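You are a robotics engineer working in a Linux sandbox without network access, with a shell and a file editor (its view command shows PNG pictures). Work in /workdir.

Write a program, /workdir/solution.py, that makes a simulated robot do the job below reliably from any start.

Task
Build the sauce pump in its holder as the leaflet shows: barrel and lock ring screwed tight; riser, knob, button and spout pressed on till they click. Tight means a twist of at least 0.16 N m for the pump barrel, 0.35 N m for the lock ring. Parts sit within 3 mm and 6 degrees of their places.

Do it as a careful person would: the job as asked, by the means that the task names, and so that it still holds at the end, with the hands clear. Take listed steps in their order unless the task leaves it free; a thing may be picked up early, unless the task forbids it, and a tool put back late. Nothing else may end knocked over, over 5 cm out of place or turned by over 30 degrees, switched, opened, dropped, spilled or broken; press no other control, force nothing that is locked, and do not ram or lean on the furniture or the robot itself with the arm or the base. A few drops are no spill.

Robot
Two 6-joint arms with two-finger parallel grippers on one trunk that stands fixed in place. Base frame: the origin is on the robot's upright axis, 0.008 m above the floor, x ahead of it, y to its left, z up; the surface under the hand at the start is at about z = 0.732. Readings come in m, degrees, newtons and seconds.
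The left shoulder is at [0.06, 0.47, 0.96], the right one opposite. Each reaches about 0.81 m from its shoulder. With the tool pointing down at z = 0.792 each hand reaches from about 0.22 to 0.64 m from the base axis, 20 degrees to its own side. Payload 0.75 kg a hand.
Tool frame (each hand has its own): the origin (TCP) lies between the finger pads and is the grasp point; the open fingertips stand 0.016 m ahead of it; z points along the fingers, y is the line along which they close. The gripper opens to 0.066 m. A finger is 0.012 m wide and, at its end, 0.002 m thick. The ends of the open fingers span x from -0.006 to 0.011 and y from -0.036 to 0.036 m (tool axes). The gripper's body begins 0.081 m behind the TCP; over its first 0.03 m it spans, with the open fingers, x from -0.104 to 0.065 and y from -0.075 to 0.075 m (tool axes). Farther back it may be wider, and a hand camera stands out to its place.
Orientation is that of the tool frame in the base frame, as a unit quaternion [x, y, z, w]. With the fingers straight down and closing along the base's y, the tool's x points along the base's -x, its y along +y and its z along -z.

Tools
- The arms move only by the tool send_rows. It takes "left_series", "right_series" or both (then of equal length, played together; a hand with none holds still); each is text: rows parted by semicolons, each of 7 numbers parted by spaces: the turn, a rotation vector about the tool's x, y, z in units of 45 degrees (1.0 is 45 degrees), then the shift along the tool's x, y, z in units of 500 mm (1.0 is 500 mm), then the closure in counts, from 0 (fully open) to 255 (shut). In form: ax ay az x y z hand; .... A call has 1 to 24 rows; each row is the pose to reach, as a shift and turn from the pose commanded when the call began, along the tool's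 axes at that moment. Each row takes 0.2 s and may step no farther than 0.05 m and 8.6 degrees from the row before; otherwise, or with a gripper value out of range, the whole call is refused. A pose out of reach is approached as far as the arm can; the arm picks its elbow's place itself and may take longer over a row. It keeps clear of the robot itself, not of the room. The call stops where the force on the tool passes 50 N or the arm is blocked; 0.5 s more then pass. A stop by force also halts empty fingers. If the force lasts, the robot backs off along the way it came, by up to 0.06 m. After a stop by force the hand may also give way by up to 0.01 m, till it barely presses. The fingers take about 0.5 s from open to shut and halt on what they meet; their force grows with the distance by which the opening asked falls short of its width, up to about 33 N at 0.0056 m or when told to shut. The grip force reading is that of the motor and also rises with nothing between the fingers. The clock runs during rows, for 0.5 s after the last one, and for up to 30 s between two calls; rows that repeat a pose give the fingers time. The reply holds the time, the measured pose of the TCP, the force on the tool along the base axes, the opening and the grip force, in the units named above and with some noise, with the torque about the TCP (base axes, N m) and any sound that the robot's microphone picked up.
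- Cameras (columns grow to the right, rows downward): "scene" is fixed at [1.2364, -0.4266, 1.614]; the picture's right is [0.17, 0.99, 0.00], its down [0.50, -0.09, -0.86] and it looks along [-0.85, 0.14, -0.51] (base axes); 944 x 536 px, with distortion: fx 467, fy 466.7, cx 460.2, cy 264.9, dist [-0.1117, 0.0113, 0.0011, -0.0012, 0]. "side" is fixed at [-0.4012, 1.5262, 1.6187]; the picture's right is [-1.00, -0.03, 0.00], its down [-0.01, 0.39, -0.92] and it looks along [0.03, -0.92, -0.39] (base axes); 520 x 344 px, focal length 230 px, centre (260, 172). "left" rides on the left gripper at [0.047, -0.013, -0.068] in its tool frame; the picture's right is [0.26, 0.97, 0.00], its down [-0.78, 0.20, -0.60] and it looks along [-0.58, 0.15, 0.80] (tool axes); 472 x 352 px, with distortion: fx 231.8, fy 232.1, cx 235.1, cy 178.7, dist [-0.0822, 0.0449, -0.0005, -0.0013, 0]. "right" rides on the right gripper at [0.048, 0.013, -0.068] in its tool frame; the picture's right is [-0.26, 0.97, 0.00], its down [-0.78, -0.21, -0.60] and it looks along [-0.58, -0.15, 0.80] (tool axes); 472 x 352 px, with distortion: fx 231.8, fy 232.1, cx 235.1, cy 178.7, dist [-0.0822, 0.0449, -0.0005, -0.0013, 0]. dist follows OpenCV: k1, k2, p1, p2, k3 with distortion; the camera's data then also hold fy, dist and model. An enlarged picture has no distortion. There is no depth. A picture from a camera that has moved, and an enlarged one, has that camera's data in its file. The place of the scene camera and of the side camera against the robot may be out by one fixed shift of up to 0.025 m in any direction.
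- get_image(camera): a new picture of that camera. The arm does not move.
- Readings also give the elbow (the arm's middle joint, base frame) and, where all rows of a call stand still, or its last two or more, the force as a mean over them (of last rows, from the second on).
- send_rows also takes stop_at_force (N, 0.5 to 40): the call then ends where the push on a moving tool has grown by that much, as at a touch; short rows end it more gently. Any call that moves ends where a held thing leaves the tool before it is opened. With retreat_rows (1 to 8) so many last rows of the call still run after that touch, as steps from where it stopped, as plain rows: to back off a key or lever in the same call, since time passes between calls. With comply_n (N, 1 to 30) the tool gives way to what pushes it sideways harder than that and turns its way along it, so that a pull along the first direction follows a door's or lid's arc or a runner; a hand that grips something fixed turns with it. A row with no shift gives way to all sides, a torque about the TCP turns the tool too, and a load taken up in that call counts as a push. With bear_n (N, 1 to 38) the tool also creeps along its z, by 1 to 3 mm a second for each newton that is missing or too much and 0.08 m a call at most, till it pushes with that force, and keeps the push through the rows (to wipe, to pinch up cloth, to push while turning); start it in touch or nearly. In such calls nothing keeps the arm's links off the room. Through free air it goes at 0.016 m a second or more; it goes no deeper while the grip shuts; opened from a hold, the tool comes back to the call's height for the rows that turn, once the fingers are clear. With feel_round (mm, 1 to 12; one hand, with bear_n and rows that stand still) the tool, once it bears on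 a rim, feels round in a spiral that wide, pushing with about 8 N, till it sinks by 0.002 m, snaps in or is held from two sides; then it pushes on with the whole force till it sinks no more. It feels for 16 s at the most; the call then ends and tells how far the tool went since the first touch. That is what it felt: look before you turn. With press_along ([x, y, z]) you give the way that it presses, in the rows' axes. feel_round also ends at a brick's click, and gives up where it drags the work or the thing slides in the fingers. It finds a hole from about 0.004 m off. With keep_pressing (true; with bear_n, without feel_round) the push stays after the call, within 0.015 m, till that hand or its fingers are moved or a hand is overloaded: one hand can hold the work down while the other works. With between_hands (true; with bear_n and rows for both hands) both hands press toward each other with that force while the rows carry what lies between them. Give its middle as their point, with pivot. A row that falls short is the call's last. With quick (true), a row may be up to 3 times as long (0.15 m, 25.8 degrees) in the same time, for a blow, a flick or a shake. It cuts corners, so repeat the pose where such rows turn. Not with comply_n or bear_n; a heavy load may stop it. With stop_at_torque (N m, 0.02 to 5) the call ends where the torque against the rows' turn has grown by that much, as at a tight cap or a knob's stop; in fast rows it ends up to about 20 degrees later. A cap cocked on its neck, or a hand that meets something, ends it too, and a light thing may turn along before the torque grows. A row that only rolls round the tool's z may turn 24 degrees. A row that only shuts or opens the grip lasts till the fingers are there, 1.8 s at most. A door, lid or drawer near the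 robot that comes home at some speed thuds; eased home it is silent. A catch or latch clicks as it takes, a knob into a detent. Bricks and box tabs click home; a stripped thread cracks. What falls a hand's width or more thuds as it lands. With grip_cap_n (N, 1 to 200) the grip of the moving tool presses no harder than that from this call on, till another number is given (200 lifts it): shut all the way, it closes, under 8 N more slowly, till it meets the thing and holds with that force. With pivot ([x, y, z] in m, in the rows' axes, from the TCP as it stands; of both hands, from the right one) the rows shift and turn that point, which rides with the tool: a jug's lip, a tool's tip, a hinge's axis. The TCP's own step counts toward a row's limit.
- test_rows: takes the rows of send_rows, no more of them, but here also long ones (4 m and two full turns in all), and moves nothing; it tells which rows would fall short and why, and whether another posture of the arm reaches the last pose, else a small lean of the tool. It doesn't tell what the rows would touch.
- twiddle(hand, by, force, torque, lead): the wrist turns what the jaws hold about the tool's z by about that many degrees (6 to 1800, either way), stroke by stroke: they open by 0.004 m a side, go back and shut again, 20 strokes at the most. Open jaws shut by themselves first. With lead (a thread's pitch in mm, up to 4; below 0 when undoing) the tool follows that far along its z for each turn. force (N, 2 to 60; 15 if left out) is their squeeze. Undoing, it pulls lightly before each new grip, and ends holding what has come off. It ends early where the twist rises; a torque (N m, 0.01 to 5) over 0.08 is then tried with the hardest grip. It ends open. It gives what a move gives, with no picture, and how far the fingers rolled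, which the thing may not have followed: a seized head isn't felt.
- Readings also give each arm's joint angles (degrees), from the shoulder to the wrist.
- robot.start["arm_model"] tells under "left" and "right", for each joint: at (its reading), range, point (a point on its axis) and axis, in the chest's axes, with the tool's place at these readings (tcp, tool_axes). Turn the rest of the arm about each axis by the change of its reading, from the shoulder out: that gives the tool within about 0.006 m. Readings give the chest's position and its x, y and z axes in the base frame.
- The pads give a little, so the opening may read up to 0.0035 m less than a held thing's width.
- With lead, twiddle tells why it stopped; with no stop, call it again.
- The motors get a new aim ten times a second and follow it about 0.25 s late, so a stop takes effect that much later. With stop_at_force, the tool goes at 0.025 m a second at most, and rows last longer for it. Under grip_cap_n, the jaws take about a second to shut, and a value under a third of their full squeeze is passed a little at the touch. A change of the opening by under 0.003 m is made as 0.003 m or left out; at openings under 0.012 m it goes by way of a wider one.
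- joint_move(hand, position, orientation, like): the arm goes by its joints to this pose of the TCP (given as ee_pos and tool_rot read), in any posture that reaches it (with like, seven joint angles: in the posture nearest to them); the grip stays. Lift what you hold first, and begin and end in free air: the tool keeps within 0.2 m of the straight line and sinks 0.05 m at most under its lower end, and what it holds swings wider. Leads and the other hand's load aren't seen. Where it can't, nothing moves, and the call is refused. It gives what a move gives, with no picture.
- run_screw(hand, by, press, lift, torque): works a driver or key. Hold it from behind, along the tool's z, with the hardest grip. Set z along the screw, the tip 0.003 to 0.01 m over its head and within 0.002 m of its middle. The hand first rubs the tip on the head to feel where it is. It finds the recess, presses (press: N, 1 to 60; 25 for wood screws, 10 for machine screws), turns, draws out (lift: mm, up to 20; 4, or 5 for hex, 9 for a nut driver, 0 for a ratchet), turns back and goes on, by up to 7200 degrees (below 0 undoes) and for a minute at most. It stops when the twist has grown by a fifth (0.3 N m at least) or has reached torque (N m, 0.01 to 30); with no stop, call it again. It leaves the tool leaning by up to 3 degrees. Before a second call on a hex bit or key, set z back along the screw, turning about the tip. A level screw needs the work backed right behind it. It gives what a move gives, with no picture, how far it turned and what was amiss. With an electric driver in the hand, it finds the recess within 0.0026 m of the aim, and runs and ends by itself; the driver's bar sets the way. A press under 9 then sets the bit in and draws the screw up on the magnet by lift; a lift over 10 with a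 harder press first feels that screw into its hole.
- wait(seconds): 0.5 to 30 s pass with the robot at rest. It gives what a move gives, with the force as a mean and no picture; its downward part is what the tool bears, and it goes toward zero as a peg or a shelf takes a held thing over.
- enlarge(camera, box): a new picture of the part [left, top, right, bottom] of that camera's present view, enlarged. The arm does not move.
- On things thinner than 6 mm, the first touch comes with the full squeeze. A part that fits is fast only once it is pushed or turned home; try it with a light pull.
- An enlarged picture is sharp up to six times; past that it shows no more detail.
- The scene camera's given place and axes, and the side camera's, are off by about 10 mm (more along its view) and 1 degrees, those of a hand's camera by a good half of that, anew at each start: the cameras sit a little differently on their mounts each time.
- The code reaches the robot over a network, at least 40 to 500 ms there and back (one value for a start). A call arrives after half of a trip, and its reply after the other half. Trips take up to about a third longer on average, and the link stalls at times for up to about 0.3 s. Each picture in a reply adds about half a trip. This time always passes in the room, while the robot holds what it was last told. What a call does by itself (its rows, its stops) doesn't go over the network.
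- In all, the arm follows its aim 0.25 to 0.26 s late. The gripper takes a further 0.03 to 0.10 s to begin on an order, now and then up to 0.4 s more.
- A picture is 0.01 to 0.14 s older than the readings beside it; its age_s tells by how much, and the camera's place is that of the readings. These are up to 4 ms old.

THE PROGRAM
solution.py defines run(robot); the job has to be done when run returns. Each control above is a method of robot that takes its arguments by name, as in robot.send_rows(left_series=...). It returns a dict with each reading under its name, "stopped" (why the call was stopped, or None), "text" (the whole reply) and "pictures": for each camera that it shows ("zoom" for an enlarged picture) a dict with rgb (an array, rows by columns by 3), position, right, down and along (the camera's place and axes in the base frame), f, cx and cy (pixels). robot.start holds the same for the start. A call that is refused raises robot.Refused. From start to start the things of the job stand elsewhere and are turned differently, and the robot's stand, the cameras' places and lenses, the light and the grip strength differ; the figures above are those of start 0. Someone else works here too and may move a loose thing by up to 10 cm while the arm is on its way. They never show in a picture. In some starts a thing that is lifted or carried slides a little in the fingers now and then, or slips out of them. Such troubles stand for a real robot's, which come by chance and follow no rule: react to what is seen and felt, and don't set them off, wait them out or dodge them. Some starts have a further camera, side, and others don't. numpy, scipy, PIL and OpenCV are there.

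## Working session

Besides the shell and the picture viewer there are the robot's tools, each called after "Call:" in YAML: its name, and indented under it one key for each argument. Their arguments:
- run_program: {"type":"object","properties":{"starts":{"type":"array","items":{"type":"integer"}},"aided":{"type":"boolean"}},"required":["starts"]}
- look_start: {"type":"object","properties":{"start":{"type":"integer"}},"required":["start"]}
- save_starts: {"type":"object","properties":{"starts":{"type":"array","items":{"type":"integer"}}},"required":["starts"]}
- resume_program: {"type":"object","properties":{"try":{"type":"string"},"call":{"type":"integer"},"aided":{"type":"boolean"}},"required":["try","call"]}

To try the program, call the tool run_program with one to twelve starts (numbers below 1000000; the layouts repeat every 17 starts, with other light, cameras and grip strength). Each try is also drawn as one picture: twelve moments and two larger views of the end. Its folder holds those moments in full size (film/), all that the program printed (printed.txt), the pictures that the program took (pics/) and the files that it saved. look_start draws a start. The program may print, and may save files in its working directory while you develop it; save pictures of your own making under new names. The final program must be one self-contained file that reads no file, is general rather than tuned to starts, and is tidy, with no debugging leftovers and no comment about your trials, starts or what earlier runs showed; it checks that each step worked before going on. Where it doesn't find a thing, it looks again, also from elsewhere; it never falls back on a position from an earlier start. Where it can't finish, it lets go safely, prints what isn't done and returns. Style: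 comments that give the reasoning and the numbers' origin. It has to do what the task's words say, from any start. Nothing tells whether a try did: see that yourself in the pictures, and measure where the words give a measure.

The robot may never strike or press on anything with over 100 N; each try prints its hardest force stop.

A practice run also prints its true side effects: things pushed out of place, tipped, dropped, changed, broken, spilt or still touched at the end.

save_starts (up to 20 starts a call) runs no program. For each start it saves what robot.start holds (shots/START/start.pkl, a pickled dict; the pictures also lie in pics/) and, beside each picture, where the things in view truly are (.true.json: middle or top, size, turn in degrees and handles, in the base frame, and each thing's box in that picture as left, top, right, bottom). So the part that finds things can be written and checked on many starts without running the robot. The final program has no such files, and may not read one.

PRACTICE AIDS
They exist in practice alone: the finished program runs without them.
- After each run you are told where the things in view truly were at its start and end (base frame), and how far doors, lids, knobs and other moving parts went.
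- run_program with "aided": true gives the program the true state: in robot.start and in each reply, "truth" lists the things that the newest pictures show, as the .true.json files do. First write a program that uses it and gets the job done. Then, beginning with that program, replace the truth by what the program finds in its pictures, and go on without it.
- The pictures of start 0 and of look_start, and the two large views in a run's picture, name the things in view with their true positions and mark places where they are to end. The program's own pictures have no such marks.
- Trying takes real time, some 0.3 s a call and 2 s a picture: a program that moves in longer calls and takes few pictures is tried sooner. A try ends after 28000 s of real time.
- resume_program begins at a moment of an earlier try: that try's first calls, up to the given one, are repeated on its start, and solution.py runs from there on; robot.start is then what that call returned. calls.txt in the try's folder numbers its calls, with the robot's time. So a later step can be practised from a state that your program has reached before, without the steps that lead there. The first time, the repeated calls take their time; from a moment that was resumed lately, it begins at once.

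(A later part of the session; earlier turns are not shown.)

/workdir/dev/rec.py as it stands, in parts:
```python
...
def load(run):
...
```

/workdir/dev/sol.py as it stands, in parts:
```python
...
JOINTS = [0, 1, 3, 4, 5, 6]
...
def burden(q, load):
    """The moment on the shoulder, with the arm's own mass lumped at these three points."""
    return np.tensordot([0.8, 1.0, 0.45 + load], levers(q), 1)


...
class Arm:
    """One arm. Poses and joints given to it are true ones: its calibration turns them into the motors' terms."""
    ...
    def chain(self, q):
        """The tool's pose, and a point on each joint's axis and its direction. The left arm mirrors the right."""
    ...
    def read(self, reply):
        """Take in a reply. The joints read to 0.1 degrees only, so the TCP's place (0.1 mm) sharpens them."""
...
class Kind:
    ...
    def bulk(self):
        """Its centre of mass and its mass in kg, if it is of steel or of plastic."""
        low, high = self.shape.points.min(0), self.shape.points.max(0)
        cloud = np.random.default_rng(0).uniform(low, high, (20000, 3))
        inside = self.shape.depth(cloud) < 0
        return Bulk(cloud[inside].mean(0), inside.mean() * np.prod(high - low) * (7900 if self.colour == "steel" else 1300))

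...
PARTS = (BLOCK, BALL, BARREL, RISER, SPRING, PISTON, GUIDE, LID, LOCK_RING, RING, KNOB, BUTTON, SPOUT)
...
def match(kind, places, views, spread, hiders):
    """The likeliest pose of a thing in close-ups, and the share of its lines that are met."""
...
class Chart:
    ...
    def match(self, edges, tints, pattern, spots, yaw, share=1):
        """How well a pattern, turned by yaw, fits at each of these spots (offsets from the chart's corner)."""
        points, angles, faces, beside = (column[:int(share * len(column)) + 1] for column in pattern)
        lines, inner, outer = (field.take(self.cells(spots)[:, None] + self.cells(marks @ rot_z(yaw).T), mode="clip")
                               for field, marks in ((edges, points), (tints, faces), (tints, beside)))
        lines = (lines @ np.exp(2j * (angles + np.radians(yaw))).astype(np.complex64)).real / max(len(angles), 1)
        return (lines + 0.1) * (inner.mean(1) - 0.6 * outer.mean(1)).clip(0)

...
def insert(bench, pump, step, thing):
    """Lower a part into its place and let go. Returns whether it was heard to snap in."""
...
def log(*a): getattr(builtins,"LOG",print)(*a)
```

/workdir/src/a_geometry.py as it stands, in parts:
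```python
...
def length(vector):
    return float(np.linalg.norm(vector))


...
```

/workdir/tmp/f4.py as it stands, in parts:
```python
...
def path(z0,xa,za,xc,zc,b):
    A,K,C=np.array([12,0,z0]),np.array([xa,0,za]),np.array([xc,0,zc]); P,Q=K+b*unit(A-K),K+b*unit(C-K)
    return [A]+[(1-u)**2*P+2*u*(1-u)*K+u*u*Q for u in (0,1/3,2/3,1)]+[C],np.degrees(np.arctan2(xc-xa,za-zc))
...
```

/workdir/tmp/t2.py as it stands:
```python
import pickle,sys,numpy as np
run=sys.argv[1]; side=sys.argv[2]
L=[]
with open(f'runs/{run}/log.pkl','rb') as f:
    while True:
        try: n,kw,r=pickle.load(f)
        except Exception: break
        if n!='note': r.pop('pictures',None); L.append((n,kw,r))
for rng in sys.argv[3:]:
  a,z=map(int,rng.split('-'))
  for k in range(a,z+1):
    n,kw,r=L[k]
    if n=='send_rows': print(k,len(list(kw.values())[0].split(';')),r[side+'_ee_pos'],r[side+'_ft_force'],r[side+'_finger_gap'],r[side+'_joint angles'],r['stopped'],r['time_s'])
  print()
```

```bash
cd /workdir; grep -n "checkpoint s2" -A45 runs/068_start100/log.txt | grep -v "^[0-9]*-  \|plan pump" | cut -c1-200; python3 tmp/t2.py 068_start100 left 205-241 | cut -c1-150; echo; grep -n "checkpoint s2" -A45 runs/068_start147/log.txt | grep -v "^[0-9]*-  \|plan pump" | cut -c1-200; grep -c "SET BACK" runs/068*/log.txt
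```

```text
100:[210] checkpoint s2
101-[210] STEP 3 pump barrel
103-[210] hold right lean 35 [ 0.34 -0.05  0.77] pick [ 67.  61.  53. -27.  90. 134.]
104-[213]  hover 0.5 [-1.14 -2.45 -0.48] [-0.53  1.11  0.  ]
105-[214]   settle [-1.33 -0.1  -1.43] 
106-[215]   settle [0.07 0.4  1.35] 
107-[216]  gap 0.0424 0.043
108-[218]  in hand 0.55 [0.62 0.48 0.18] [-0.11  0.4  -0.14] 0.0424 [([0.334, -0.046, 0.793], -47.0, 86, [0.762, 0.825])] [0.335, -0.044, 0.792]
110-[218] hold right lean 50 [ 0.5  -0.03  0.82] goal [34. 50. 73. 64. 44. 82.]
111-[221]  in hand 0.54 [-0.01 -0.05  0.02] [ 0.02 -0.01  0.02] 0.0424 [([0.495, -0.022, 0.846], -91.0, 1, [0.795, 0.897])] [0.496, -0.019, 0.845]
112-[223]  mouth 0.54 [ 0.04 -0.58  0.6 ]
113-[224] TROUBLE the arm is blocked [([0.497, 0.024, 0.812], -91.0, 9, [0.757, 0.866])] stopped in row 13 (right hand): the arm was blocked; the commanded pose is now the measured one
115-[224] hold right lean 50 [ 0.5  -0.03  0.82] goal [34. 50. 73. 64. 44. 82.]
116-[225] TROUBLE the arm is blocked [([0.49, 0.023, 0.811], -91.0, 9, [0.756, 0.867])] stopped in row 24 (right hand): the arm was blocked; the commanded pose is now the measured one
118-[225] hold right lean 50 [ 0.5  -0.03  0.82] goal [34. 50. 73. 64. 44. 82.]
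119-[226] TROUBLE the arm is blocked [([0.489, 0.023, 0.811], -91.0, 9, [0.756, 0.867])] stopped in row 18 (right hand): the arm was blocked; the commanded pose is now the measured one
121-[226] hold right lean 50 [ 0.34 -0.13  0.79] put [ 30.  38. 106.  64.  59.  44.]
122-[227] TROUBLE the arm is blocked [([0.486, 0.023, 0.811], -91.0, 8, [0.756, 0.867])] stopped in row 20 (right hand): the arm was blocked; the commanded pose is now the measured one
124-[227] hold right lean 50 [ 0.5  -0.03  0.82] goal [34. 50. 73. 64. 44. 82.]
125-[228] TROUBLE the arm is blocked [([0.482, 0.023, 0.811], -91.0, 8, [0.756, 0.867])] stopped in row 20 (right hand): the arm was blocked; the commanded pose is now the measured one
127-[228] hold right lean 50 [ 0.5  -0.03  0.82] goal [34. 50. 73. 64. 44. 82.]
128-[229] TROUBLE the arm is blocked [([0.479, 0.022, 0.811], -91.0, 8, [0.756, 0.867])] stopped in row 19 (right hand): the arm was blocked; the commanded pose is now the measured one
130-[229] hold right lean 50 [ 0.5  -0.03  0.82] goal [34. 50. 73. 64. 44. 82.]
131-[230] TROUBLE the arm is blocked [([0.475, 0.018, 0.811], -90.0, 9, [0.756, 0.867])] stopped in row 24 (right hand): the arm was blocked; the commanded pose is now the measured one
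132-[230] Traceback (most recent call last):
205 13 [0.251, 0.5062, 1.0695] [4.6, -0.3, 2.7] 0.066 [-9.7, -35.2, 0.0, 119.7, -1.0, 89.8, -1.9] None 557.1
207 2 [0.251, 0.5062, 1.0695] [5.2, 0.0, 2.7] 0.066 [-9.7, -35.2, 0.0, 119.7, -1.0, 89.8, -1.9] None 558.8
208 1 [0.2509, 0.5062, 1.0695] [4.9, -0.2, 1.3] 0.066 [-9.7, -35.2, 0.0, 119.7, -1.0, 89.8, -1.9] None 560.2
209 5 [0.2509, 0.5062, 1.0695] [4.9, 0.9, 2.6] 0.066 [-9.7, -35.2, 0.0, 119.7, -1.0, 89.8, -1.9] None 562.0
211 2 [0.2509, 0.5062, 1.0695] [4.6, -0.3, 2.0] 0.066 [-9.7, -35.2, 0.0, 119.7, -1.0, 89.8, -1.9] None 564.6
212 16 [0.2509, 0.5063, 1.0695] [5.2, 0.1, 2.2] 0.066 [-9.7, -35.2, 0.0, 119.7, -1.0, 89.8, -1.9] None 568.5
214 17 [0.2509, 0.5063, 1.0695] [4.8, -0.5, 2.0] 0.066 [-9.7, -35.2, 0.0, 119.7, -1.0, 89.8, -1.9] None 573.2
215 13 [0.2509, 0.5063, 1.0695] [5.3, -0.5, 2.4] 0.066 [-9.7, -35.2, 0.0, 119.7, -1.0, 89.8, -1.9] None 576.6
216 1 [0.2509, 0.5063, 1.0695] [4.5, -0.3, 2.1] 0.066 [-9.7, -35.2, 0.0, 119.7, -1.0, 89.8, -1.9] None 578.3
217 4 [0.2509, 0.5063, 1.0695] [4.9, 0.5, 3.3] 0.066 [-9.7, -35.2, 0.0, 119.7, -1.0, 89.8, -1.9] None 579.9
219 24 [0.2509, 0.5063, 1.0695] [4.1, 0.2, 2.4] 0.066 [-9.7, -35.2, 0.0, 119.7, -1.0, 89.8, -1.9] None 586.4
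220 4 [0.2509, 0.5063, 1.0694] [4.6, 0.2, 2.8] 0.066 [-9.7, -35.2, 0.0, 119.7, -1.0, 89.8, -1.9] None 587.9
222 7 [0.2509, 0.5063, 1.0694] [5.2, 0.3, 2.3] 0.066 [-9.7, -35.3, 0.0, 119.7, -1.0, 89.8, -1.9] None 591.1
224 24 [0.2509, 0.5063, 1.0694] [0.0, 0.0, -0.2] 0.066 [-9.7, -35.2, 0.0, 119.7, -1.0, 89.8, -1.9] stopped in row 13 (right hand): the arm was blocked
225 24 [0.2509, 0.5063, 1.0694] [-0.3, -0.3, 0.4] 0.066 [-9.7, -35.2, 0.0, 119.7, -1.0, 89.8, -1.9] stopped in row 24 (right hand): the arm was blocke
226 24 [0.2509, 0.5063, 1.0694] [0.1, -0.5, 0.9] 0.066 [-9.7, -35.2, 0.0, 119.7, -1.0, 89.8, -1.9] stopped in row 18 (right hand): the arm was blocked
227 24 [0.2509, 0.5063, 1.0694] [-0.3, 0.1, -0.8] 0.066 [-9.7, -35.2, 0.0, 119.7, -1.0, 89.8, -1.9] stopped in row 20 (right hand): the arm was blocke
228 24 [0.2509, 0.5063, 1.0694] [0.2, -0.3, 0.3] 0.066 [-9.7, -35.2, 0.0, 119.7, -1.0, 89.8, -1.9] stopped in row 20 (right hand): the arm was blocked
229 24 [0.2509, 0.5063, 1.0694] [0.0, 0.1, 0.1] 0.066 [-9.7, -35.2, 0.0, 119.7, -1.0, 89.8, -1.9] stopped in row 19 (right hand): the arm was blocked;
230 24 [0.2509, 0.5063, 1.0694] [-0.4, -0.4, 0.5] 0.066 [-9.7, -35.2, 0.0, 119.7, -1.0, 89.8, -1.9] stopped in row 24 (right hand): the arm was blocke
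231 24 [0.2509, 0.5063, 1.0694] [-0.1, -0.2, 0.1] 0.066 [-9.7, -35.2, 0.0, 119.7, -1.0, 89.7, -1.9] stopped in row 20 (right hand): the arm was blocke
232 24 [0.2509, 0.5063, 1.0694] [0.4, -0.2, -0.5] 0.066 [-9.7, -35.2, 0.0, 119.7, -1.0, 89.7, -1.9] stopped in row 20 (right hand): the arm was blocke
233 24 [0.2509, 0.5063, 1.0694] [0.2, -0.1, 0.5] 0.066 [-9.7, -35.2, 0.0, 119.7, -1.0, 89.7, -1.9] stopped in row 20 (right hand): the arm was blocked
234 6 [0.2509, 0.5063, 1.0694] [0.1, -0.4, 1.4] 0.066 [-9.7, -35.2, 0.0, 119.7, -1.0, 89.7, -1.9] None 646.2
235 6 [0.2509, 0.5063, 1.0694] [-0.4, 0.2, 0.2] 0.066 [-9.7, -35.2, 0.0, 119.7, -1.0, 89.7, -1.9] None 648.2
236 6 [0.2509, 0.5063, 1.0694] [-0.5, -0.2, 0.7] 0.066 [-9.7, -35.2, 0.0, 119.7, -1.0, 89.7, -1.9] None 650.1
237 6 [0.2509, 0.5063, 1.0694] [0.0, -0.1, 0.5] 0.066 [-9.7, -35.2, 0.0, 119.7, -1.0, 89.7, -1.9] None 652.1
238 2 [0.2509, 0.5063, 1.0694] [0.0, -0.6, 0.2] 0.066 [-9.7, -35.2, 0.0, 119.7, -1.0, 89.7, -1.9] None 653.3
239 1 [0.2509, 0.5063, 1.0694] [0.3, -0.2, -0.4] 0.066 [-9.7, -35.2, 0.0, 119.7, -1.0, 89.7, -1.9] None 654.4
240 9 [0.2509, 0.5063, 1.0694] [0.3, -0.2, 1.0] 0.066 [-9.7, -35.2, 0.0, 119.7, -1.0, 89.7, -1.9] None 657.0
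241 24 [0.2509, 0.5063, 1.0694] [-0.3, -0.5, 0.7] 0.066 [-9.7, -35.2, 0.0, 119.7, -1.0, 89.7, -1.9] None 662.6


90:[184] checkpoint s2
91-[184] STEP 3 pump barrel
93-[184] hold right lean 37 [0.45 0.   0.76] pick [ 42.  54.  68.  44.  41. -81.]
94-[187]  hover 0.42 [ 0.25 -0.81  0.33] [ 0.11 -0.47 -0.  ]
95-[188]   settle [ 0.25 -0.58 -0.61] 
96-[189]  gap 0.0425 0.043
97-[191]  SET BACK 1.270181147642414
98-[191]  path 
100-[194] hold right lean 37 [ 0.45 -0.03  0.76] pick [ 41.  47.  84.  52.  29. -98.]
101-[196]  hover 0.35 [ 0.53 -5.69  4.41] [-1.2   0.38  0.  ]
103-[196] hold right lean 38 [ 0.44 -0.04  0.76] pick [  41.   47.   85.   55.   29. -102.]
104-[198]  hover 0.53 [-0.06 -0.42  2.48] [-0.03 -0.52 -0.  ]
105-[199]   settle [ 2.47 -0.29  1.37] 
106-[200]   settle [0.41 0.79 0.32] 
107-[201]  gap 0.0526 0.0534
108-[203]  in hand 0.52 [-1.77  0.66  1.29] [ 0.73 16.46  0.79] 0.0521 [([0.447, -0.01, 0.772], 79.0, 67, [0.726, 0.819])] [0.444, -0.008, 0.773]
110-[203] hold right lean 33 [ 0.51 -0.15  0.85] goal [ 27.  33.  90.  39.  38. 107.]
111-[206]  in hand 0.6 [0.13 0.01 0.46] [-0.09  2.73 -0.01] 0.0521 [([0.509, -0.145, 0.839], -123.0, 2, [0.787, 0.891])] [0.508, -0.144, 0.838]
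113-[206] hold right lean 31 [ 0.5  -0.15  0.85] goal [  41.   32.   92.  -28.   32. -131.]
114-[210]  in hand 0.61 [-0.01  0.03 -0.05] [ 0. -0.  0.] 0.0521 [([0.51, -0.147, 0.84], 177.0, 0, [0.789, 0.89])] [0.508, -0.146, 0.838]
115-[212]  mouth 0.57 [-0.33 -0.72  0.76]
116-[213] TROUBLE the arm is blocked [([0.565, -0.149, 0.8], 176.0, 2, [0.748, 0.852])] stopped in row 7 (right hand): the arm was blocked; the commanded pose is now the measured one
118-[213] hold right lean 31 [ 0.5  -0.15  0.85] goal [  41.   31.   92.  -28.   32. -131.]
119-[218]  in hand 0.62 [-0.27 -0.03  0.09] [-0.09  2.03 -0.02] 0.0521 [([0.517, -0.146, 0.849], 177.0, 3, [0.797, 0.902])] [0.516, -0.144, 0.848]
120-[220]  mouth 0.49 [-1.47 -0.43  1.77]
121-[222]   settle [ 0.01 -1.54  0.46] taxed
122-[223]   settle [-0.35 -1.27 -0.78] taxed
123-[224]   settle [ 0.02 -1.17  0.47] taxed
124-[225]   settle [-0.08 -1.19  0.08] taxed
125-[230]  path (-0.4 -0.3 9.2 F-5) (0.5 1.0 6.9 F-1) (2.1 1.6 6.6 F0) (1.6 1.3 6.7 F3) (1.7 1.2 6.7 F6)
126-[234]  in hand 0.66 [ 1.27 -0.07 -0.62] [-0.5  -6.82 -0.37] 0.0521 [([0.503, -0.153, 0.823], 180.0, 3, [0.77, 0.875])] [0.502, -0.152, 0.821]
127-[234]  path (1.7 1.6 6.8 F0) (1.2 1.9 6.8 F-0) (0.8 1.6 6.7 F1)
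128-[235] TROUBLE it has shifted in the fingers [([0.504, -0.151, 0.84], 179.0, 5, [0.787, 0.893])] 
130-[235] hold right lean 29 [ 0.5  -0.15  0.85] goal [  41.   31.   91.  -24.   34. -136.]
131-[237]  in hand 0.59 [ 1.26 -0.09 -0.59] [-0.43 -6.82 -0.33] 0.0521 [([0.506, -0.149, 0.846], 178.0, 5, [0.793, 0.899])] [0.505, -0.148, 0.844]
133-[237] hold right lean 35 [ 0.5  -0.15  0.85] goal [  45.   33.   91.  -43.   38. -103.]
134-[239]  in hand 0.6 [ 0.02  0.01 -0.04] [-0.13 -0.09 -0.1 ] 0.0521 [([0.509, -0.144, 0.847], 165.0, 5, [0.794, 0.9])] [0.508, -0.143, 0.845]
135-[241]  mouth 0.5 [ 0.59 -0.43 -4.31]
runs/068_start100/log.txt:0
runs/068_start147/log.txt:1
runs/068_start149/log.txt:0
runs/068_start175/log.txt:1
runs/068_start181/log.txt:1
runs/068_start182/log.txt:0
runs/068_start184/log.txt:0
runs/068_start189/log.txt:0
runs/068_start36/log.txt:1
runs/068_start38/log.txt:1
```

```bash
cd /workdir && export OMP_NUM_THREADS=1; python3 tmp/t2.py 068_start100 right 216-227 | cut -c1-150; python3 tmp/t2.py 068_start147 right 202-219 | cut -c1-150; python3 - <<'EOF'
import pickle,sys,numpy as np
np.set_printoptions(precision=2,suppress=True,linewidth=200)
sys.path.insert(0,'dev'); from sol import *
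for run,k in(('068_start100',224),('068_start147',213)):
    L=[]
    with open(f'/workdir/runs/{run}/log.pkl','rb') as f:
        while True:
            try: n,kw,r=pickle.load(f)
            except Exception: break
            if n!='note': r.pop('pictures',None); L.append((n,kw,r))
    R=np.array([[float(x) for x in row.split()] for row in L[k][1]['right_series'].split(';')])
    print(np.c_[R[:,:3]*45,R[:,3:6]*500][:14])
    a=Arm.__new__(Arm); a.side=-1; a.shoulder=np.array([.06,-.47,.96])
    q=np.radians(np.array(L[k-1][2]['right_joint angles'])[JOINTS])
    tool,joints,axes=a.chain(q)
    eff=np.hstack([np.cross(axes,tool[:3,3]-joints),0.01*axes])
    print('others',np.linalg.lstsq(np.delete(eff,1,0).T,eff[1],rcond=None)[0], 'burden',burden(q,.4))
EOF
```

```text
216 1 [0.3375, -0.0522, 0.7738] [-3.5, -6.8, -0.6] 0.0424 [66.9, 61.2, 0.0, 51.9, -27.3, 91.5, 136.8] None 578.3
217 4 [0.3364, -0.0519, 0.8] [2.0, 5.4, -10.1] 0.0424 [67.0, 58.6, 0.0, 51.9, -27.2, 94.0, 135.7] None 579.9
219 24 [0.4955, -0.0306, 0.9044] [1.7, 1.5, -2.4] 0.0424 [33.6, 41.1, 0.0, 70.9, 54.6, 50.1, 98.6] None 586.4
220 4 [0.4957, -0.0306, 0.8434] [1.1, 0.8, -2.9] 0.0424 [33.6, 46.8, 0.0, 72.9, 60.7, 45.9, 89.8] None 587.9
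222 7 [0.5111, 0.027, 0.8385] [-11.5, -8.1, -3.9] 0.0424 [37.6, 57.6, 0.0, 51.8, 51.7, 49.0, 104.6] None 591.1
224 24 [0.4981, 0.0159, 0.8093] [-4.5, -1.8, -2.8] 0.0424 [37.4, 57.5, 0.0, 57.8, 55.1, 47.1, 100.1] stopped in row 13 (right hand): the arm was block
225 24 [0.4908, 0.0151, 0.8086] [-2.5, -2.0, -2.5] 0.0424 [37.5, 56.7, 0.0, 59.8, 56.5, 47.4, 99.2] stopped in row 24 (right hand): the arm was blocke
226 24 [0.4902, 0.0152, 0.8089] [-1.0, 0.0, -3.7] 0.0424 [37.7, 56.6, 0.0, 59.5, 55.4, 47.6, 100.4] stopped in row 18 (right hand): the arm was blocke
227 24 [0.4864, 0.0148, 0.8087] [-2.4, -1.2, -3.3] 0.0424 [37.9, 56.6, 0.0, 59.1, 53.9, 48.6, 102.8] stopped in row 20 (right hand): the arm was block

202 4 [0.4534, -0.0436, 0.7973] [6.6, 5.7, -11.8] 0.0521 [39.1, 42.6, 0.0, 86.1, 52.4, 31.5, -96.5] None 504.8
204 24 [0.491, -0.1157, 0.9141] [8.4, 5.4, -8.3] 0.0521 [30.6, 28.5, 0.0, 84.9, 36.2, 46.2, 45.3] None 511.2
205 13 [0.5111, -0.1564, 0.8793] [0.9, 0.3, -2.6] 0.0521 [25.9, 30.4, 0.0, 88.8, 39.1, 42.4, 109.9] None 514.6
207 24 [0.4991, -0.1634, 0.8976] [6.3, 4.2, -8.6] 0.0521 [32.7, 26.4, 0.0, 87.2, 8.5, 45.0, -12.5] None 520.8
208 24 [0.505, -0.1582, 0.8722] [0.2, 0.7, -1.7] 0.0521 [39.7, 28.5, 0.0, 90.9, -21.6, 36.8, -135.3] None 526.3
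209 1 [0.505, -0.1581, 0.8719] [0.7, 1.2, -2.4] 0.0521 [39.7, 28.6, 0.0, 90.9, -21.7, 36.7, -135.3] None 527.2
211 8 [0.5913, -0.1492, 0.8694] [-7.1, -4.4, -5.2] 0.0521 [34.1, 42.9, 0.0, 65.2, -12.9, 46.5, -149.3] None 530.5
213 11 [0.5606, -0.1574, 0.8328] [-7.1, -4.9, -3.5] 0.0521 [35.4, 41.6, 0.0, 74.2, -15.1, 42.5, -145.4] stopped in row 7 (right hand): the arm was blo
214 24 [0.564, -0.1551, 0.8761] [7.1, 5.8, -7.8] 0.0521 [35.2, 38.4, 0.0, 71.2, -13.1, 47.8, -147.8] None 538.4
215 24 [0.5472, -0.1546, 0.8798] [9.0, 6.9, -7.6] 0.0521 [36.7, 34.7, 0.0, 77.9, -16.3, 43.7, -143.3] None 543.9
216 24 [0.5282, -0.1556, 0.8806] [8.5, 6.6, -7.4] 0.0521 [38.2, 31.2, 0.0, 84.5, -19.4, 40.0, -139.0] None 549.4
217 20 [0.5108, -0.1567, 0.8808] [7.3, 5.7, -7.5] 0.0521 [39.6, 28.3, 0.0, 90.0, -22.3, 36.9, -135.2] None 554.1
219 1 [0.5105, -0.1556, 0.8807] [3.7, 4.6, -6.7] 0.0521 [39.5, 28.3, 0.0, 90.0, -21.8, 36.6, -135.7] None 555.9

[[ -1.39   1.73  -1.52  25.04   2.77 -22.21]
 [ -1.44   1.76  -1.48  23.91   2.97 -23.6 ]
 [ -1.46   1.79  -1.46  22.99   2.71 -24.71]
 [ -1.47   1.82  -1.44  22.06   2.44 -25.82]
 [ -1.49   1.84  -1.42  21.11   2.15 -26.94]
 [ -1.51   1.87  -1.4   20.16   1.86 -28.06]
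 [ -1.53   1.89  -1.38  19.2    1.55 -29.19]
 [ -1.56   1.92  -1.35  18.21   1.24 -30.32]
 [ -1.57   1.95  -1.34  17.18   0.96 -31.59]
 [ -1.59   1.98  -1.32  16.13   0.67 -32.85]
 [ -1.6    2.02  -1.29  15.07   0.36 -34.12]
 [ -1.62   2.05  -1.27  14.     0.05 -35.4 ]
 [ -1.65   2.08  -1.25  12.92  -0.28 -36.68]
 [ -1.67   2.11  -1.23  11.83  -0.62 -37.96]]Traceback (most recent call last):
  File "<stdin>", line 14, in <module>
KeyError: 'right_joint angles'
```

```bash
cd /workdir && export OMP_NUM_THREADS=1; for s in 175 181 36 38; do echo == $s; grep -B4 -A24 "SET BACK" runs/068_start$s/log.txt | grep -v "plan pump\|settle" | cut -c1-170 | sed '/release/q'; done; cat > tmp/peeks.py <<'EOF'
import pickle,sys,glob,re,numpy as np
sys.path.insert(0,'dev'); from sol import *
M={k.name:k.bulk.mass for k in PARTS}
for run in sorted(sum([glob.glob(f'runs/{r}_start*') for r in sys.argv[1:]],[])):
    T=open(run+'/log.txt').read().splitlines(); L=[]
    with open(run+'/log.pkl','rb') as f:
        while True:
            try: n,kw,r=pickle.load(f)
            except Exception: break
            if n!='note': r.pop('pictures',None); L.append((n,kw,r))
    kind=side=None; out=[]
    for i,t in enumerate(T):
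        m=re.match(r'\[(\d+)\] plan (.*) [\d.inf]+$',t)
        if m: kind=m.group(2)
        m=re.match(r'\[(\d+)\] hold (\w+)',t)
        if m: side=m.group(2)
        m=re.match(r'\[(\d+)\]  mouth (\S+)',t)
        if m and kind in('pump lid','pump barrel') and 'mouth' not in T[i-1]:
            k=int(m.group(1)); k0=int(re.match(r'\[(\d+)\]',T[i-1]).group(1))
            a=[r for n,_,r in L[:k0] if n=='send_rows'][-1]; b=[r for n,_,r in L[:k] if n=='send_rows'][-1]
            qa,qb=(np.radians(np.array(r[side+'_joint angles'])[JOINTS]) for r in(a,b))
            out.append(f"{kind[5:]} {burden(qa,M[kind]):.2f}>{burden(qb,M[kind]):.2f} d{length(np.array(a[side+'_ee_pos'])-b[side+'_ee_pos'])*1e3:.0f} s{m.group(2)}")
    print(run[5:],' | '.join(out))
EOF
python3 tmp/peeks.py 064 068
```

```text
== 175
[518]  hover 0.62 [-0.42 -0.86  1.23] [0.78 0.54 0.16]
[521]  gap 0.0022 0.0029
[523]  SET BACK 1.2975285141535728
[530]  path (-0.5 0.5 12.4 F-3) (0.2 -0.1 9.7 F-4) (-0.5 1.4 3.8 F-4) (-0.1 0.0 1.8 F-3) (0.1 -0.2 0.6 F-3) (0.2 -0.2 0.8 F1) (0.3 -0.4 0.9 F9)
[533] hold left lean 29 [ 0.3  -0.09  0.76] pick [ 61.  53.  69.  30.  39. 120.]
[536]  hover 0.58 [-2.31  2.13 -0.58] [ 0.65 -0.14  2.45]
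[536] hold left lean 29 [ 0.31 -0.07  0.76] pick [ 58.  54.  67.  33.  46. 104.]
[539]  hover 0.64 [-0.02 -0.24  0.11] [ 0.19 -0.    0.27]
[543]  gap 0.0017 0.0029
[545]  in hand 0.59 [0.04 0.41 1.47] [-1.09 -0.76 -1.22] 0.0022 [([0.373, -0.104, 0.771], -66.0, 3, [0.758, 0.784])] [0.374, -0.106, 0.772]
[545] hold left lean 31 [0.44 0.13 0.87] goal [31. 41. 69. 31. 79. 66.]
[548]  wide 0.52 24.5
[549]  in hand 0.52 [-0.09  0.02  0.68] [-0.15 -0.68  0.02] 0.0022 [([0.482, 0.078, 0.942], -91.0, 4, [0.927, 0.956])] [0.483, 0.076, 0.943]
[551]  mouth 0.61 [ 1.19  0.22 -0.22]
[578]  path (-0.6 0.0 64.4 F-6) (0.1 0.2 60.7 F-2) (0.5 -0.8 57.4 F-2) (-0.6 -0.5 53.8 F-3) (-0.3 -0.5 50.0 F-2) (0.1 -0.6 46.0 F-2) (0.3 -0.6 42.2 F-2) (-0.9 0.4 37.7 F-
[584]  path (-0.8 -2.0 5.0 F-7) (-0.0 -1.8 1.6 F-6) (-0.2 -1.3 -0.2 F0) (-0.1 -1.4 -0.8 F2) (-0.5 -1.2 -0.9 F2) (-0.5 -1.1 -1.0 F4)
[584]  release [([0.483, 0.072, 0.861], -91.0, 1, [0.853, 0.869])]
== 181
[184]  hover 0.51 [-1.79 -0.28 -0.13] [-0.24  0.7   0.  ]
[187]  gap 0.0426 0.043
[189]  SET BACK 1.2717649598194862
[189]  path 
[192] hold right lean 37 [ 0.45 -0.03  0.77] pick [ 41.  47.  84.  51.  29. -97.]
[194]  hover 0.55 [ 0.39 -2.28  6.34] [-0.33  0.62  0.  ]
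[194] hold right lean 38 [ 0.45 -0.04  0.76] pick [  40.   46.   85.   55.   29. -101.]
[196]  hover 0.55 [-0.14  0.07  0.08] [ 0.06 -0.01 -0.  ]
[199]  gap 0.0534 0.0534
[202]  wide 0.25 29.1
[203]  in hand 0.65 [-2.6   0.22  1.18] [ 1.19 21.79  1.12] 0.0534 [([0.451, -0.01, 0.773], 63.0, 65, [0.723, 0.823])] [0.449, -0.009, 0.773]
[203] hold right lean 28 [ 0.51 -0.15  0.85] goal [ 31.  32.  90.  21.  34. 138.]
[207]  wide 0.2 62.1
[208]  in hand 0.52 [-4.88  0.41  3.75] [ 5.2  43.09  3.73] 0.0525 [([0.517, -0.129, 0.846], -141.0, 43, [0.785, 0.907])] [0.515, -0.128, 0.846]
[208] hold right lean 17 [ 0.51 -0.15  0.85] goal [35. 36. 79.  1. 48. 19.]
[211]  in hand 0.5 [-0.03 -0.02  0.04] [ 0.03 -0.15 -0.03] 0.0525 [([0.511, -0.149, 0.842], 0.0, 0, [0.792, 0.893])] [0.51, -0.148, 0.842]
[213]  mouth 0.58 [0.28 1.02 0.6 ]
[222]  path (-0.3 -0.4 8.0 F-5) (0.0 -1.5 3.3 F-6) (0.8 -0.1 1.0 F-6) (1.9 0.4 0.8 F3) (1.8 0.3 0.7 F6)
== 36
[409] hold left lean 20 [ 0.39 -0.04  0.76] pick [  63.   60.   51.  -20.   61. -111.]
[412]  hover 0.56 [ 0.85  0.12 -0.33] [0.04 0.33 0.37]
[414]  gap 0.0026 0.0029
[416]  SET BACK 1.2952885790525261
[422]  path (-1.5 -0.6 9.2 F-4) (-1.0 -0.6 7.3 F-4) (-1.7 -0.4 3.5 F-3) (-1.0 -0.7 2.3 F2) (-1.0 -1.0 2.9 F4) (-1.0 -0.8 2.9 F7)
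[425] hold left lean 30 [ 0.4  -0.04  0.76] pick [  63.   55.   64.  -32.   44. -114.]
[428]  hover 0.58 [ 0.9   0.48 -0.66] [ 0.27  0.18 -0.64]
[430]  gap 0.0026 0.0029
[433]  wide 0.35 16.6
[434]  in hand 0.5 [-1.03  1.17  3.87] [5.36 0.9  3.6 ] 0.0033 [([0.382, -0.106, 0.766], 176.0, 8, [0.745, 0.786])] [0.388, -0.108, 0.762]
[434] hold left lean 30 [0.38 0.12 0.87] goal [ 57.  39.  72. -26.  86. -41.]
[438]  wide 0.49 1.4
[438]  in hand 0.49 [ 1.39  0.22 -1.08] [ 1.16 -1.17  0.84] 0.0036 [([0.451, 0.11, 0.946], -91.0, 3, [0.933, 0.958])] [0.457, 0.109, 0.945]
[440]  mouth 0.63 [-0.14 -0.08  1.28]
[469]  path (0.6 -0.2 66.0 F-2) (0.4 0.1 62.7 F-2) (0.3 0.6 58.4 F-2) (0.4 0.3 54.2 F-2) (0.5 0.4 49.0 F-2) (0.5 0.5 46.0 F-2) (0.6 0.1 41.5 F-1) (0.4 -0.6 37.9 F-3) (0.5
[472]  path (1.1 1.0 3.8 F-5) (1.3 0.4 1.8 F-2) (0.9 0.8 -1.2 F-1)
[472]  release [([0.453, 0.111, 0.861], -91.0, 0, [0.854, 0.869])]
== 38
[125] hold left lean 27 [ 0.43 -0.    0.76] pick [ 50.  49.  75.  15.  31. -29.]
[129]  hover 0.54 [-0.28 -0.67 -0.83] [ 0.12 -0.18 -0.  ]
[131]  gap 0.017 0.0178
[133]  SET BACK 1.1185509921926298
[144] plan riser pipe 20.6
[144] hold right lean 24 [ 0.45 -0.05  0.76] pick [ 43.  46.  81.  22.  35. -88.]
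[148]  hover 0.52 [0.48 6.18 4.08] [-1.9  -0.24 -0.  ]
[148] plan riser pipe 19.6
[148] hold right lean 22 [ 0.44 -0.06  0.76] pick [ 47.  44.  85.   1.  30. 112.]
[152]  hover 0.51 [-0.11 -0.5  -1.15] [0.11 0.45 0.  ]
[154]  gap 0.0235 0.0238
[156]  in hand 0.47 [-0.16  0.44 -0.44] [-0.01 -0.37  0.11] 0.0235 [([0.44, -0.051, 0.775], 12.0, 87, [0.753, 0.798])] [0.439, -0.051, 0.775]
[156] plan riser pipe 12.6
[156] hold right lean 10 [ 0.38 -0.34  0.76] put [ 28.  25. 121. -16.  37. -94.]
[160]  wide 0.43 0.4
[160]  in hand 0.43 [-0.04 -0.29 -0.06] [-0.02  0.18  0.17] 0.0235 [([0.38, -0.347, 0.774], -141.0, 87, [0.749, 0.799])] [0.379, -0.346, 0.774]
[168]  path (-0.4 0.9 16.1 F-2) (-1.4 -0.6 13.9 F-2) (-1.2 -1.2 12.9 F-2) (-1.4 -0.4 10.8 F-1) (-2.8 -0.3 8.9 F-2) (-3.9 0.3 6.9 F-2) (-4.0 -1.2 7.6 F-2) (-6.0 1.5 4.3 F5
[171] plan valve block 7.3
[171] hold left lean 10 [ 0.32 -0.06  0.77] pick [ 61.  59.  50.   9.  64. 129.]
[175]  hover 0.66 [-0.6  -0.08 -1.16] [-0.26 -0.11  0.03]
[177]  gap 0.0551 0.0558
[179]  in hand 0.66 [-0.24  0.25  0.49] [ 0.19 -0.31  0.29] 0.0551 [([0.328, -0.039, 0.773], 70.0, 1, [0.756, 0.791])] [0.326, -0.039, 0.772]
[179] plan valve block 6.5
[179] hold left lean 10 [0.43 0.26 0.77] put [25. 35. 98. 12. 51. 62.]
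[181]  in hand 0.64 [-0.05  0.02 -0.09] [ 0.02  0.17 -0.12] 0.0551 [([0.456, 0.276, 0.778], 45.0, 0, [0.761, 0.795])] [0.452, 0.276, 0.778]
[193]  path (1.0 -0.8 25.1 F2) (0.3 -0.7 21.9 F1) (1.2 -1.8 19.5 F0) (1.5 -2.1 16.9 F2) (0.3 -1.4 13.7 F1) (-1.0 -0.8 10.3 F1) (1.6 -2.0 6.7 F0) (0.4 -1.6 4.3 F1) (0.0 -1
064_start140 barrel 1.29>1.19 d120 s0.55 | barrel 1.22>0.23 d577 s0.54 | lid 1.19>1.14 d39 s0.66 | lid 1.20>1.09 d40 s0.63
064_start145 barrel 1.30>1.36 d58 s0.56 | barrel 1.19>0.23 d572 s0.56 | lid 1.17>1.08 d39 s0.48
064_start152 barrel 1.21>1.27 d58 s0.61 | barrel 1.18>1.31 d81 s0.54 | lid 1.25>1.20 d21 s0.63
064_start154 barrel 1.27>1.33 d58 s0.59 | barrel 1.20>1.34 d57 s0.53 | lid 1.17>1.12 d20 s0.58
064_start155 barrel 1.10>1.09 d59 s0.54 | barrel 1.09>1.15 d73 s0.45 | lid 1.11>1.03 d39 s0.58
064_start156 barrel 1.12>1.02 d61 s0.59 | barrel 1.16>1.05 d73 s0.56 | lid 0.93>0.84 d39 s0.64
064_start158 barrel 1.24>1.09 d93 s0.58 | barrel 1.24>1.26 d75 s0.52 | lid 1.14>1.10 d20 s0.56
064_start159 barrel 1.28>1.34 d58 s0.55 | barrel 1.18>0.23 d578 s0.52 | lid 1.17>1.02 d60 s0.56
064_start160 barrel 1.25>1.23 d59 s0.59 | barrel 1.23>1.32 d78 s0.47 | lid 1.25>1.22 d20 s0.58
064_start161 barrel 1.29>1.33 d90 s0.51 | barrel 1.29>1.33 d88 s0.59 | barrel 1.29>1.32 d87 s0.53 | barrel 1.33>1.33 d17 s0.51 | barrel 1.28>0.23 d585 s0.55 | lid 1.19>1.10 d39 s0.57
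068_start100 barrel 1.24>1.36 d60 s0.54
068_start147 barrel 1.08>1.26 d87 s0.57 | barrel 1.08>1.08 d1 s0.49 | barrel 1.06>1.06 d0 s0.5 | barrel 1.00>1.22 d39 s0.52 | lid 1.06>0.97 d38 s0.47
068_start149 barrel 1.25>1.36 d56 s0.57 | barrel 1.14>1.33 d76 s0.52 | lid 1.18>1.13 d20 s0.64
068_start175 barrel 1.24>1.04 d121 s0.63 | barrel 1.24>1.26 d72 s0.54 | lid 1.11>1.07 d20 s0.61
068_start181 barrel 1.14>1.21 d59 s0.58 | barrel 1.09>1.23 d19 s0.54 | lid 1.06>0.93 d61 s0.57
068_start182 barrel 1.26>1.30 d41 s0.48 | barrel 1.18>1.33 d80 s0.49 | lid 1.19>1.15 d39 s0.57
068_start184 barrel 1.14>1.13 d60 s0.57 | barrel 1.12>1.19 d79 s0.53 | lid 1.12>1.07 d40 s0.48 | lid 1.13>1.08 d39 s0.6 | lid 1.13>1.08 d41 s0.57 | lid 1.12>0.99 d60 s0.62
068_start189 barrel 1.10>1.16 d58 s0.56 | barrel 1.09>1.15 d71 s0.46 | lid 1.12>1.04 d39 s0.64
068_start36 barrel 1.10>1.16 d58 s0.51 | barrel 1.09>1.15 d68 s0.47 | lid 1.07>0.99 d40 s0.63
068_start38 barrel 1.29>1.19 d120 s0.54 | barrel 1.22>0.23 d577 s0.53 | lid 1.22>1.17 d38 s0.6
```

```bash
cd /workdir && export OMP_NUM_THREADS=1; python3 tmp/t2.py 068_start38 left 129-143 | cut -c1-150; grep -n "def sunk" -A5 src/*.py; grep -n "riser" runs/068_start38/log.txt | head; grep -A22 "STEP 4" runs/068_start38/log.txt | cut -c1-150 | grep "hold\|plan"; cat dev/faults.py | head -50
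```

```text
130 16 [0.4255, -0.0129, 0.7626] [-3.7, 4.7, 2.6] 0.0299 [50.9, 50.1, 0.0, 73.5, 12.0, 30.9, -28.6] None 414.1
131 1 [0.4247, -0.0145, 0.7625] [-6.2, 5.4, 1.9] 0.017 [51.1, 50.1, 0.0, 73.5, 11.4, 30.8, -27.7] None 415.4
132 4 [0.4225, -0.011, 0.7813] [0.2, -1.1, -7.6] 0.017 [51.1, 47.8, 0.0, 73.5, 10.1, 34.4, -26.1] None 417.2
133 8 [0.4237, -0.012, 0.7837] [6.2, -8.5, -6.5] 0.017 [51.1, 47.6, 0.0, 73.4, 10.0, 34.2, -26.2] None 420.0
134 6 [0.4231, -0.013, 0.7775] [2.7, -3.1, -2.0] 0.017 [51.4, 47.6, 0.0, 75.6, 10.0, 29.9, -26.1] None 422.1
135 6 [0.4203, -0.0152, 0.7739] [2.0, -0.8, -1.6] 0.017 [52.0, 47.6, 0.0, 76.8, 9.0, 27.4, -24.5] None 424.3
136 6 [0.4192, -0.0163, 0.7717] [2.9, -3.4, -1.8] 0.0168 [52.3, 47.6, 0.0, 77.6, 8.7, 25.6, -23.7] None 426.5
137 6 [0.4182, -0.0161, 0.7692] [2.3, -2.8, -1.2] 0.0168 [52.5, 47.6, 0.0, 78.3, 7.9, 24.5, -22.7] None 428.6
138 6 [0.4166, -0.0161, 0.7667] [2.7, -3.1, -2.4] 0.0168 [52.7, 47.6, 0.0, 79.1, 7.5, 23.2, -22.5] None 430.8
139 6 [0.4145, -0.0159, 0.7641] [2.5, -0.8, -1.9] 0.0168 [53.0, 47.6, 0.0, 79.9, 7.5, 22.0, -21.8] None 432.9
140 6 [0.414, -0.0175, 0.7635] [2.3, -3.6, -2.1] 0.0168 [53.1, 47.6, 0.0, 80.4, 7.5, 20.6, -21.9] None 435.0
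141 6 [0.4128, -0.0146, 0.7625] [-3.9, 4.5, 4.7] 0.0168 [53.0, 47.6, 0.0, 80.0, 7.4, 22.5, -21.8] None 437.1
142 2 [0.4129, -0.0146, 0.7625] [-3.4, 4.0, 1.5] 0.0168 [53.0, 47.6, 0.0, 80.0, 7.3, 22.5, -21.8] None 438.5
143 1 [0.4129, -0.0142, 0.7622] [-1.8, 1.9, -1.6] 0.0299 [53.0, 47.6, 0.0, 80.0, 6.8, 22.6, -21.5] None 439.8

src/k_search.py:10:def sunk(bench, kind, place, *but):
src/k_search.py-11-    """How deep a thing would be in the table or in the things known."""
src/k_search.py-12-    points = apply(place, kind.shape.skin[::3])
src/k_search.py-13-    depths = [shape.depth(apply(inverse(its_place), points)).min() for shape, its_place in bench.hiders(*but)
src/k_search.py-14-              if length(apply(its_place, shape.middle) - points.mean(0)) < shape.radius + kind.shape.radius]
src/k_search.py-15-    return -min([points[:, 2].min() - bench.table, *depths])
24:[97] examined riser pipe [ 0.45 -0.05  0.75] 0.42 -0.2 0.42
25:[97] stock riser pipe [ 0.45 -0.05  0.75]
36:[125] ASIDE riser pipe
37:[125] plan riser pipe 11.4
43:[144] plan riser pipe 20.6
46:[148] plan riser pipe 19.6
52:[156] plan riser pipe 12.6
159:[379] STEP 4 riser pipe
160:[379] plan riser pipe 7.0
163:[384] plan riser pipe 7.0
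[379] plan riser pipe 7.0
[379] hold right lean 37 [ 0.38 -0.34  0.76] pick [   6.   38.  106.   31.   65. -150.]
[384] plan riser pipe 7.0
[384] hold right lean 37 [ 0.38 -0.34  0.76] pick [   6.   39.  104.   31.   66. -150.]
[390] plan riser pipe 5.6
[390] hold right lean 50 [ 0.48 -0.04  0.81] goal [ 54.  43.  89. -82.  26. -74.]
# development only: deliberate mishaps, to practise the recovery. Each run takes the next line of tmp/faults.txt.
import os
def arm_faults():
    global hover,stir,locate_mouth,next_hold,carry_out
    lines=open('/workdir/tmp/faults.txt').read().split('\n'); F=[]
    for n,line in enumerate(lines):
        try: os.mkdir(f'/workdir/tmp/fault_taken/{n}')
        except OSError: continue
        F=line.split(); break
    log('FAULTS',F); h0,s0,m0=hover,stir,locate_mouth; rng=np.random.default_rng(n)
    def hover(b,place,height):
        name=[f for f in F if globals().get(f) is b.held.kind]
        if name:
            F.remove(name[0]); real=REC._r; a=b.working
            class Once:
                def send_rows(s,**kw):
                    REC._r=real; (key,text),=kw.items(); rows=text.split(';'); rows=rows[:max(int(len(rows)*rng.uniform(.3,.95)),2)]
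                    c=int(255*(1-min((a.gap+.014)/.066,1))); rows[-2:]=[r.rsplit(' ',1)[0]+f' {c}' for r in rows[-2:]]
                    r=dict(real.send_rows(**{key:';'.join(rows)})); r['stopped']='(staged) the held thing left the tool'; return r
            REC._r=Once()
        return h0(b,place,height)
    n0=next_hold
    def next_hold(b,thing,goal,aside):
        name=[f for f in F if f.startswith('move') and globals().get(f[4:]) is thing.kind]
        if name and not b.held and abs(thing.place[2,2])>.98:
            F.remove(name[0]); tree=cKDTree(b.obstacles(thing)[:,:2]); ds=[rot_z(h)@[.075,0,0] for h in range(0,360,20)]
            ds=[d for d in ds if .27<(thing.middle+d)[0]<.55]
            thing.place=shifted(thing.place,max(ds,key=lambda d:tree.query((thing.middle+d)[:2])[0])); log('STAGED move',thing.middle)
        return n0(b,thing,goal,aside)
    def stir(b,place):
        if 'nostir' in F: F.remove('nostir')
        else: s0(b,place)
    def locate_mouth(b,pump,step):
        c=m0(b,pump,step); y=[f for f in F if f.startswith('yaw')]
        if y and step.kind is LID: F.remove(y[0]); c=turned(c,rot_z(float(y[0][3:])),pump.place[:3,3])
        return c
    c0=carry_out
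    def carry_out(b,pump,step):
        if step.kind is SPOUT and 'tubeup' in F and pump.loose(b,SPOUT):
            thing=pump.loose(b,SPOUT)[0]; SPOUT.landings; rests=SPOUT.rests
            SPOUT.rests=[SPOUT.resting([1,0,0])]; SPOUT.leanings=lambda r:[]
            try:
                set_aside(b,pump,step,thing); thing.place=pose(rot_z(rng.uniform(0,360)),[*(thing.middle[:2]+rng.uniform(-.01,.01,2)),b.table])@rests[0]; log('STAGED tube up',true('spout'))
            except Trouble as e: log('STAGING failed',e)
            SPOUT.rests=rests; del SPOUT.leanings
        return c0(b,pump,step)
```

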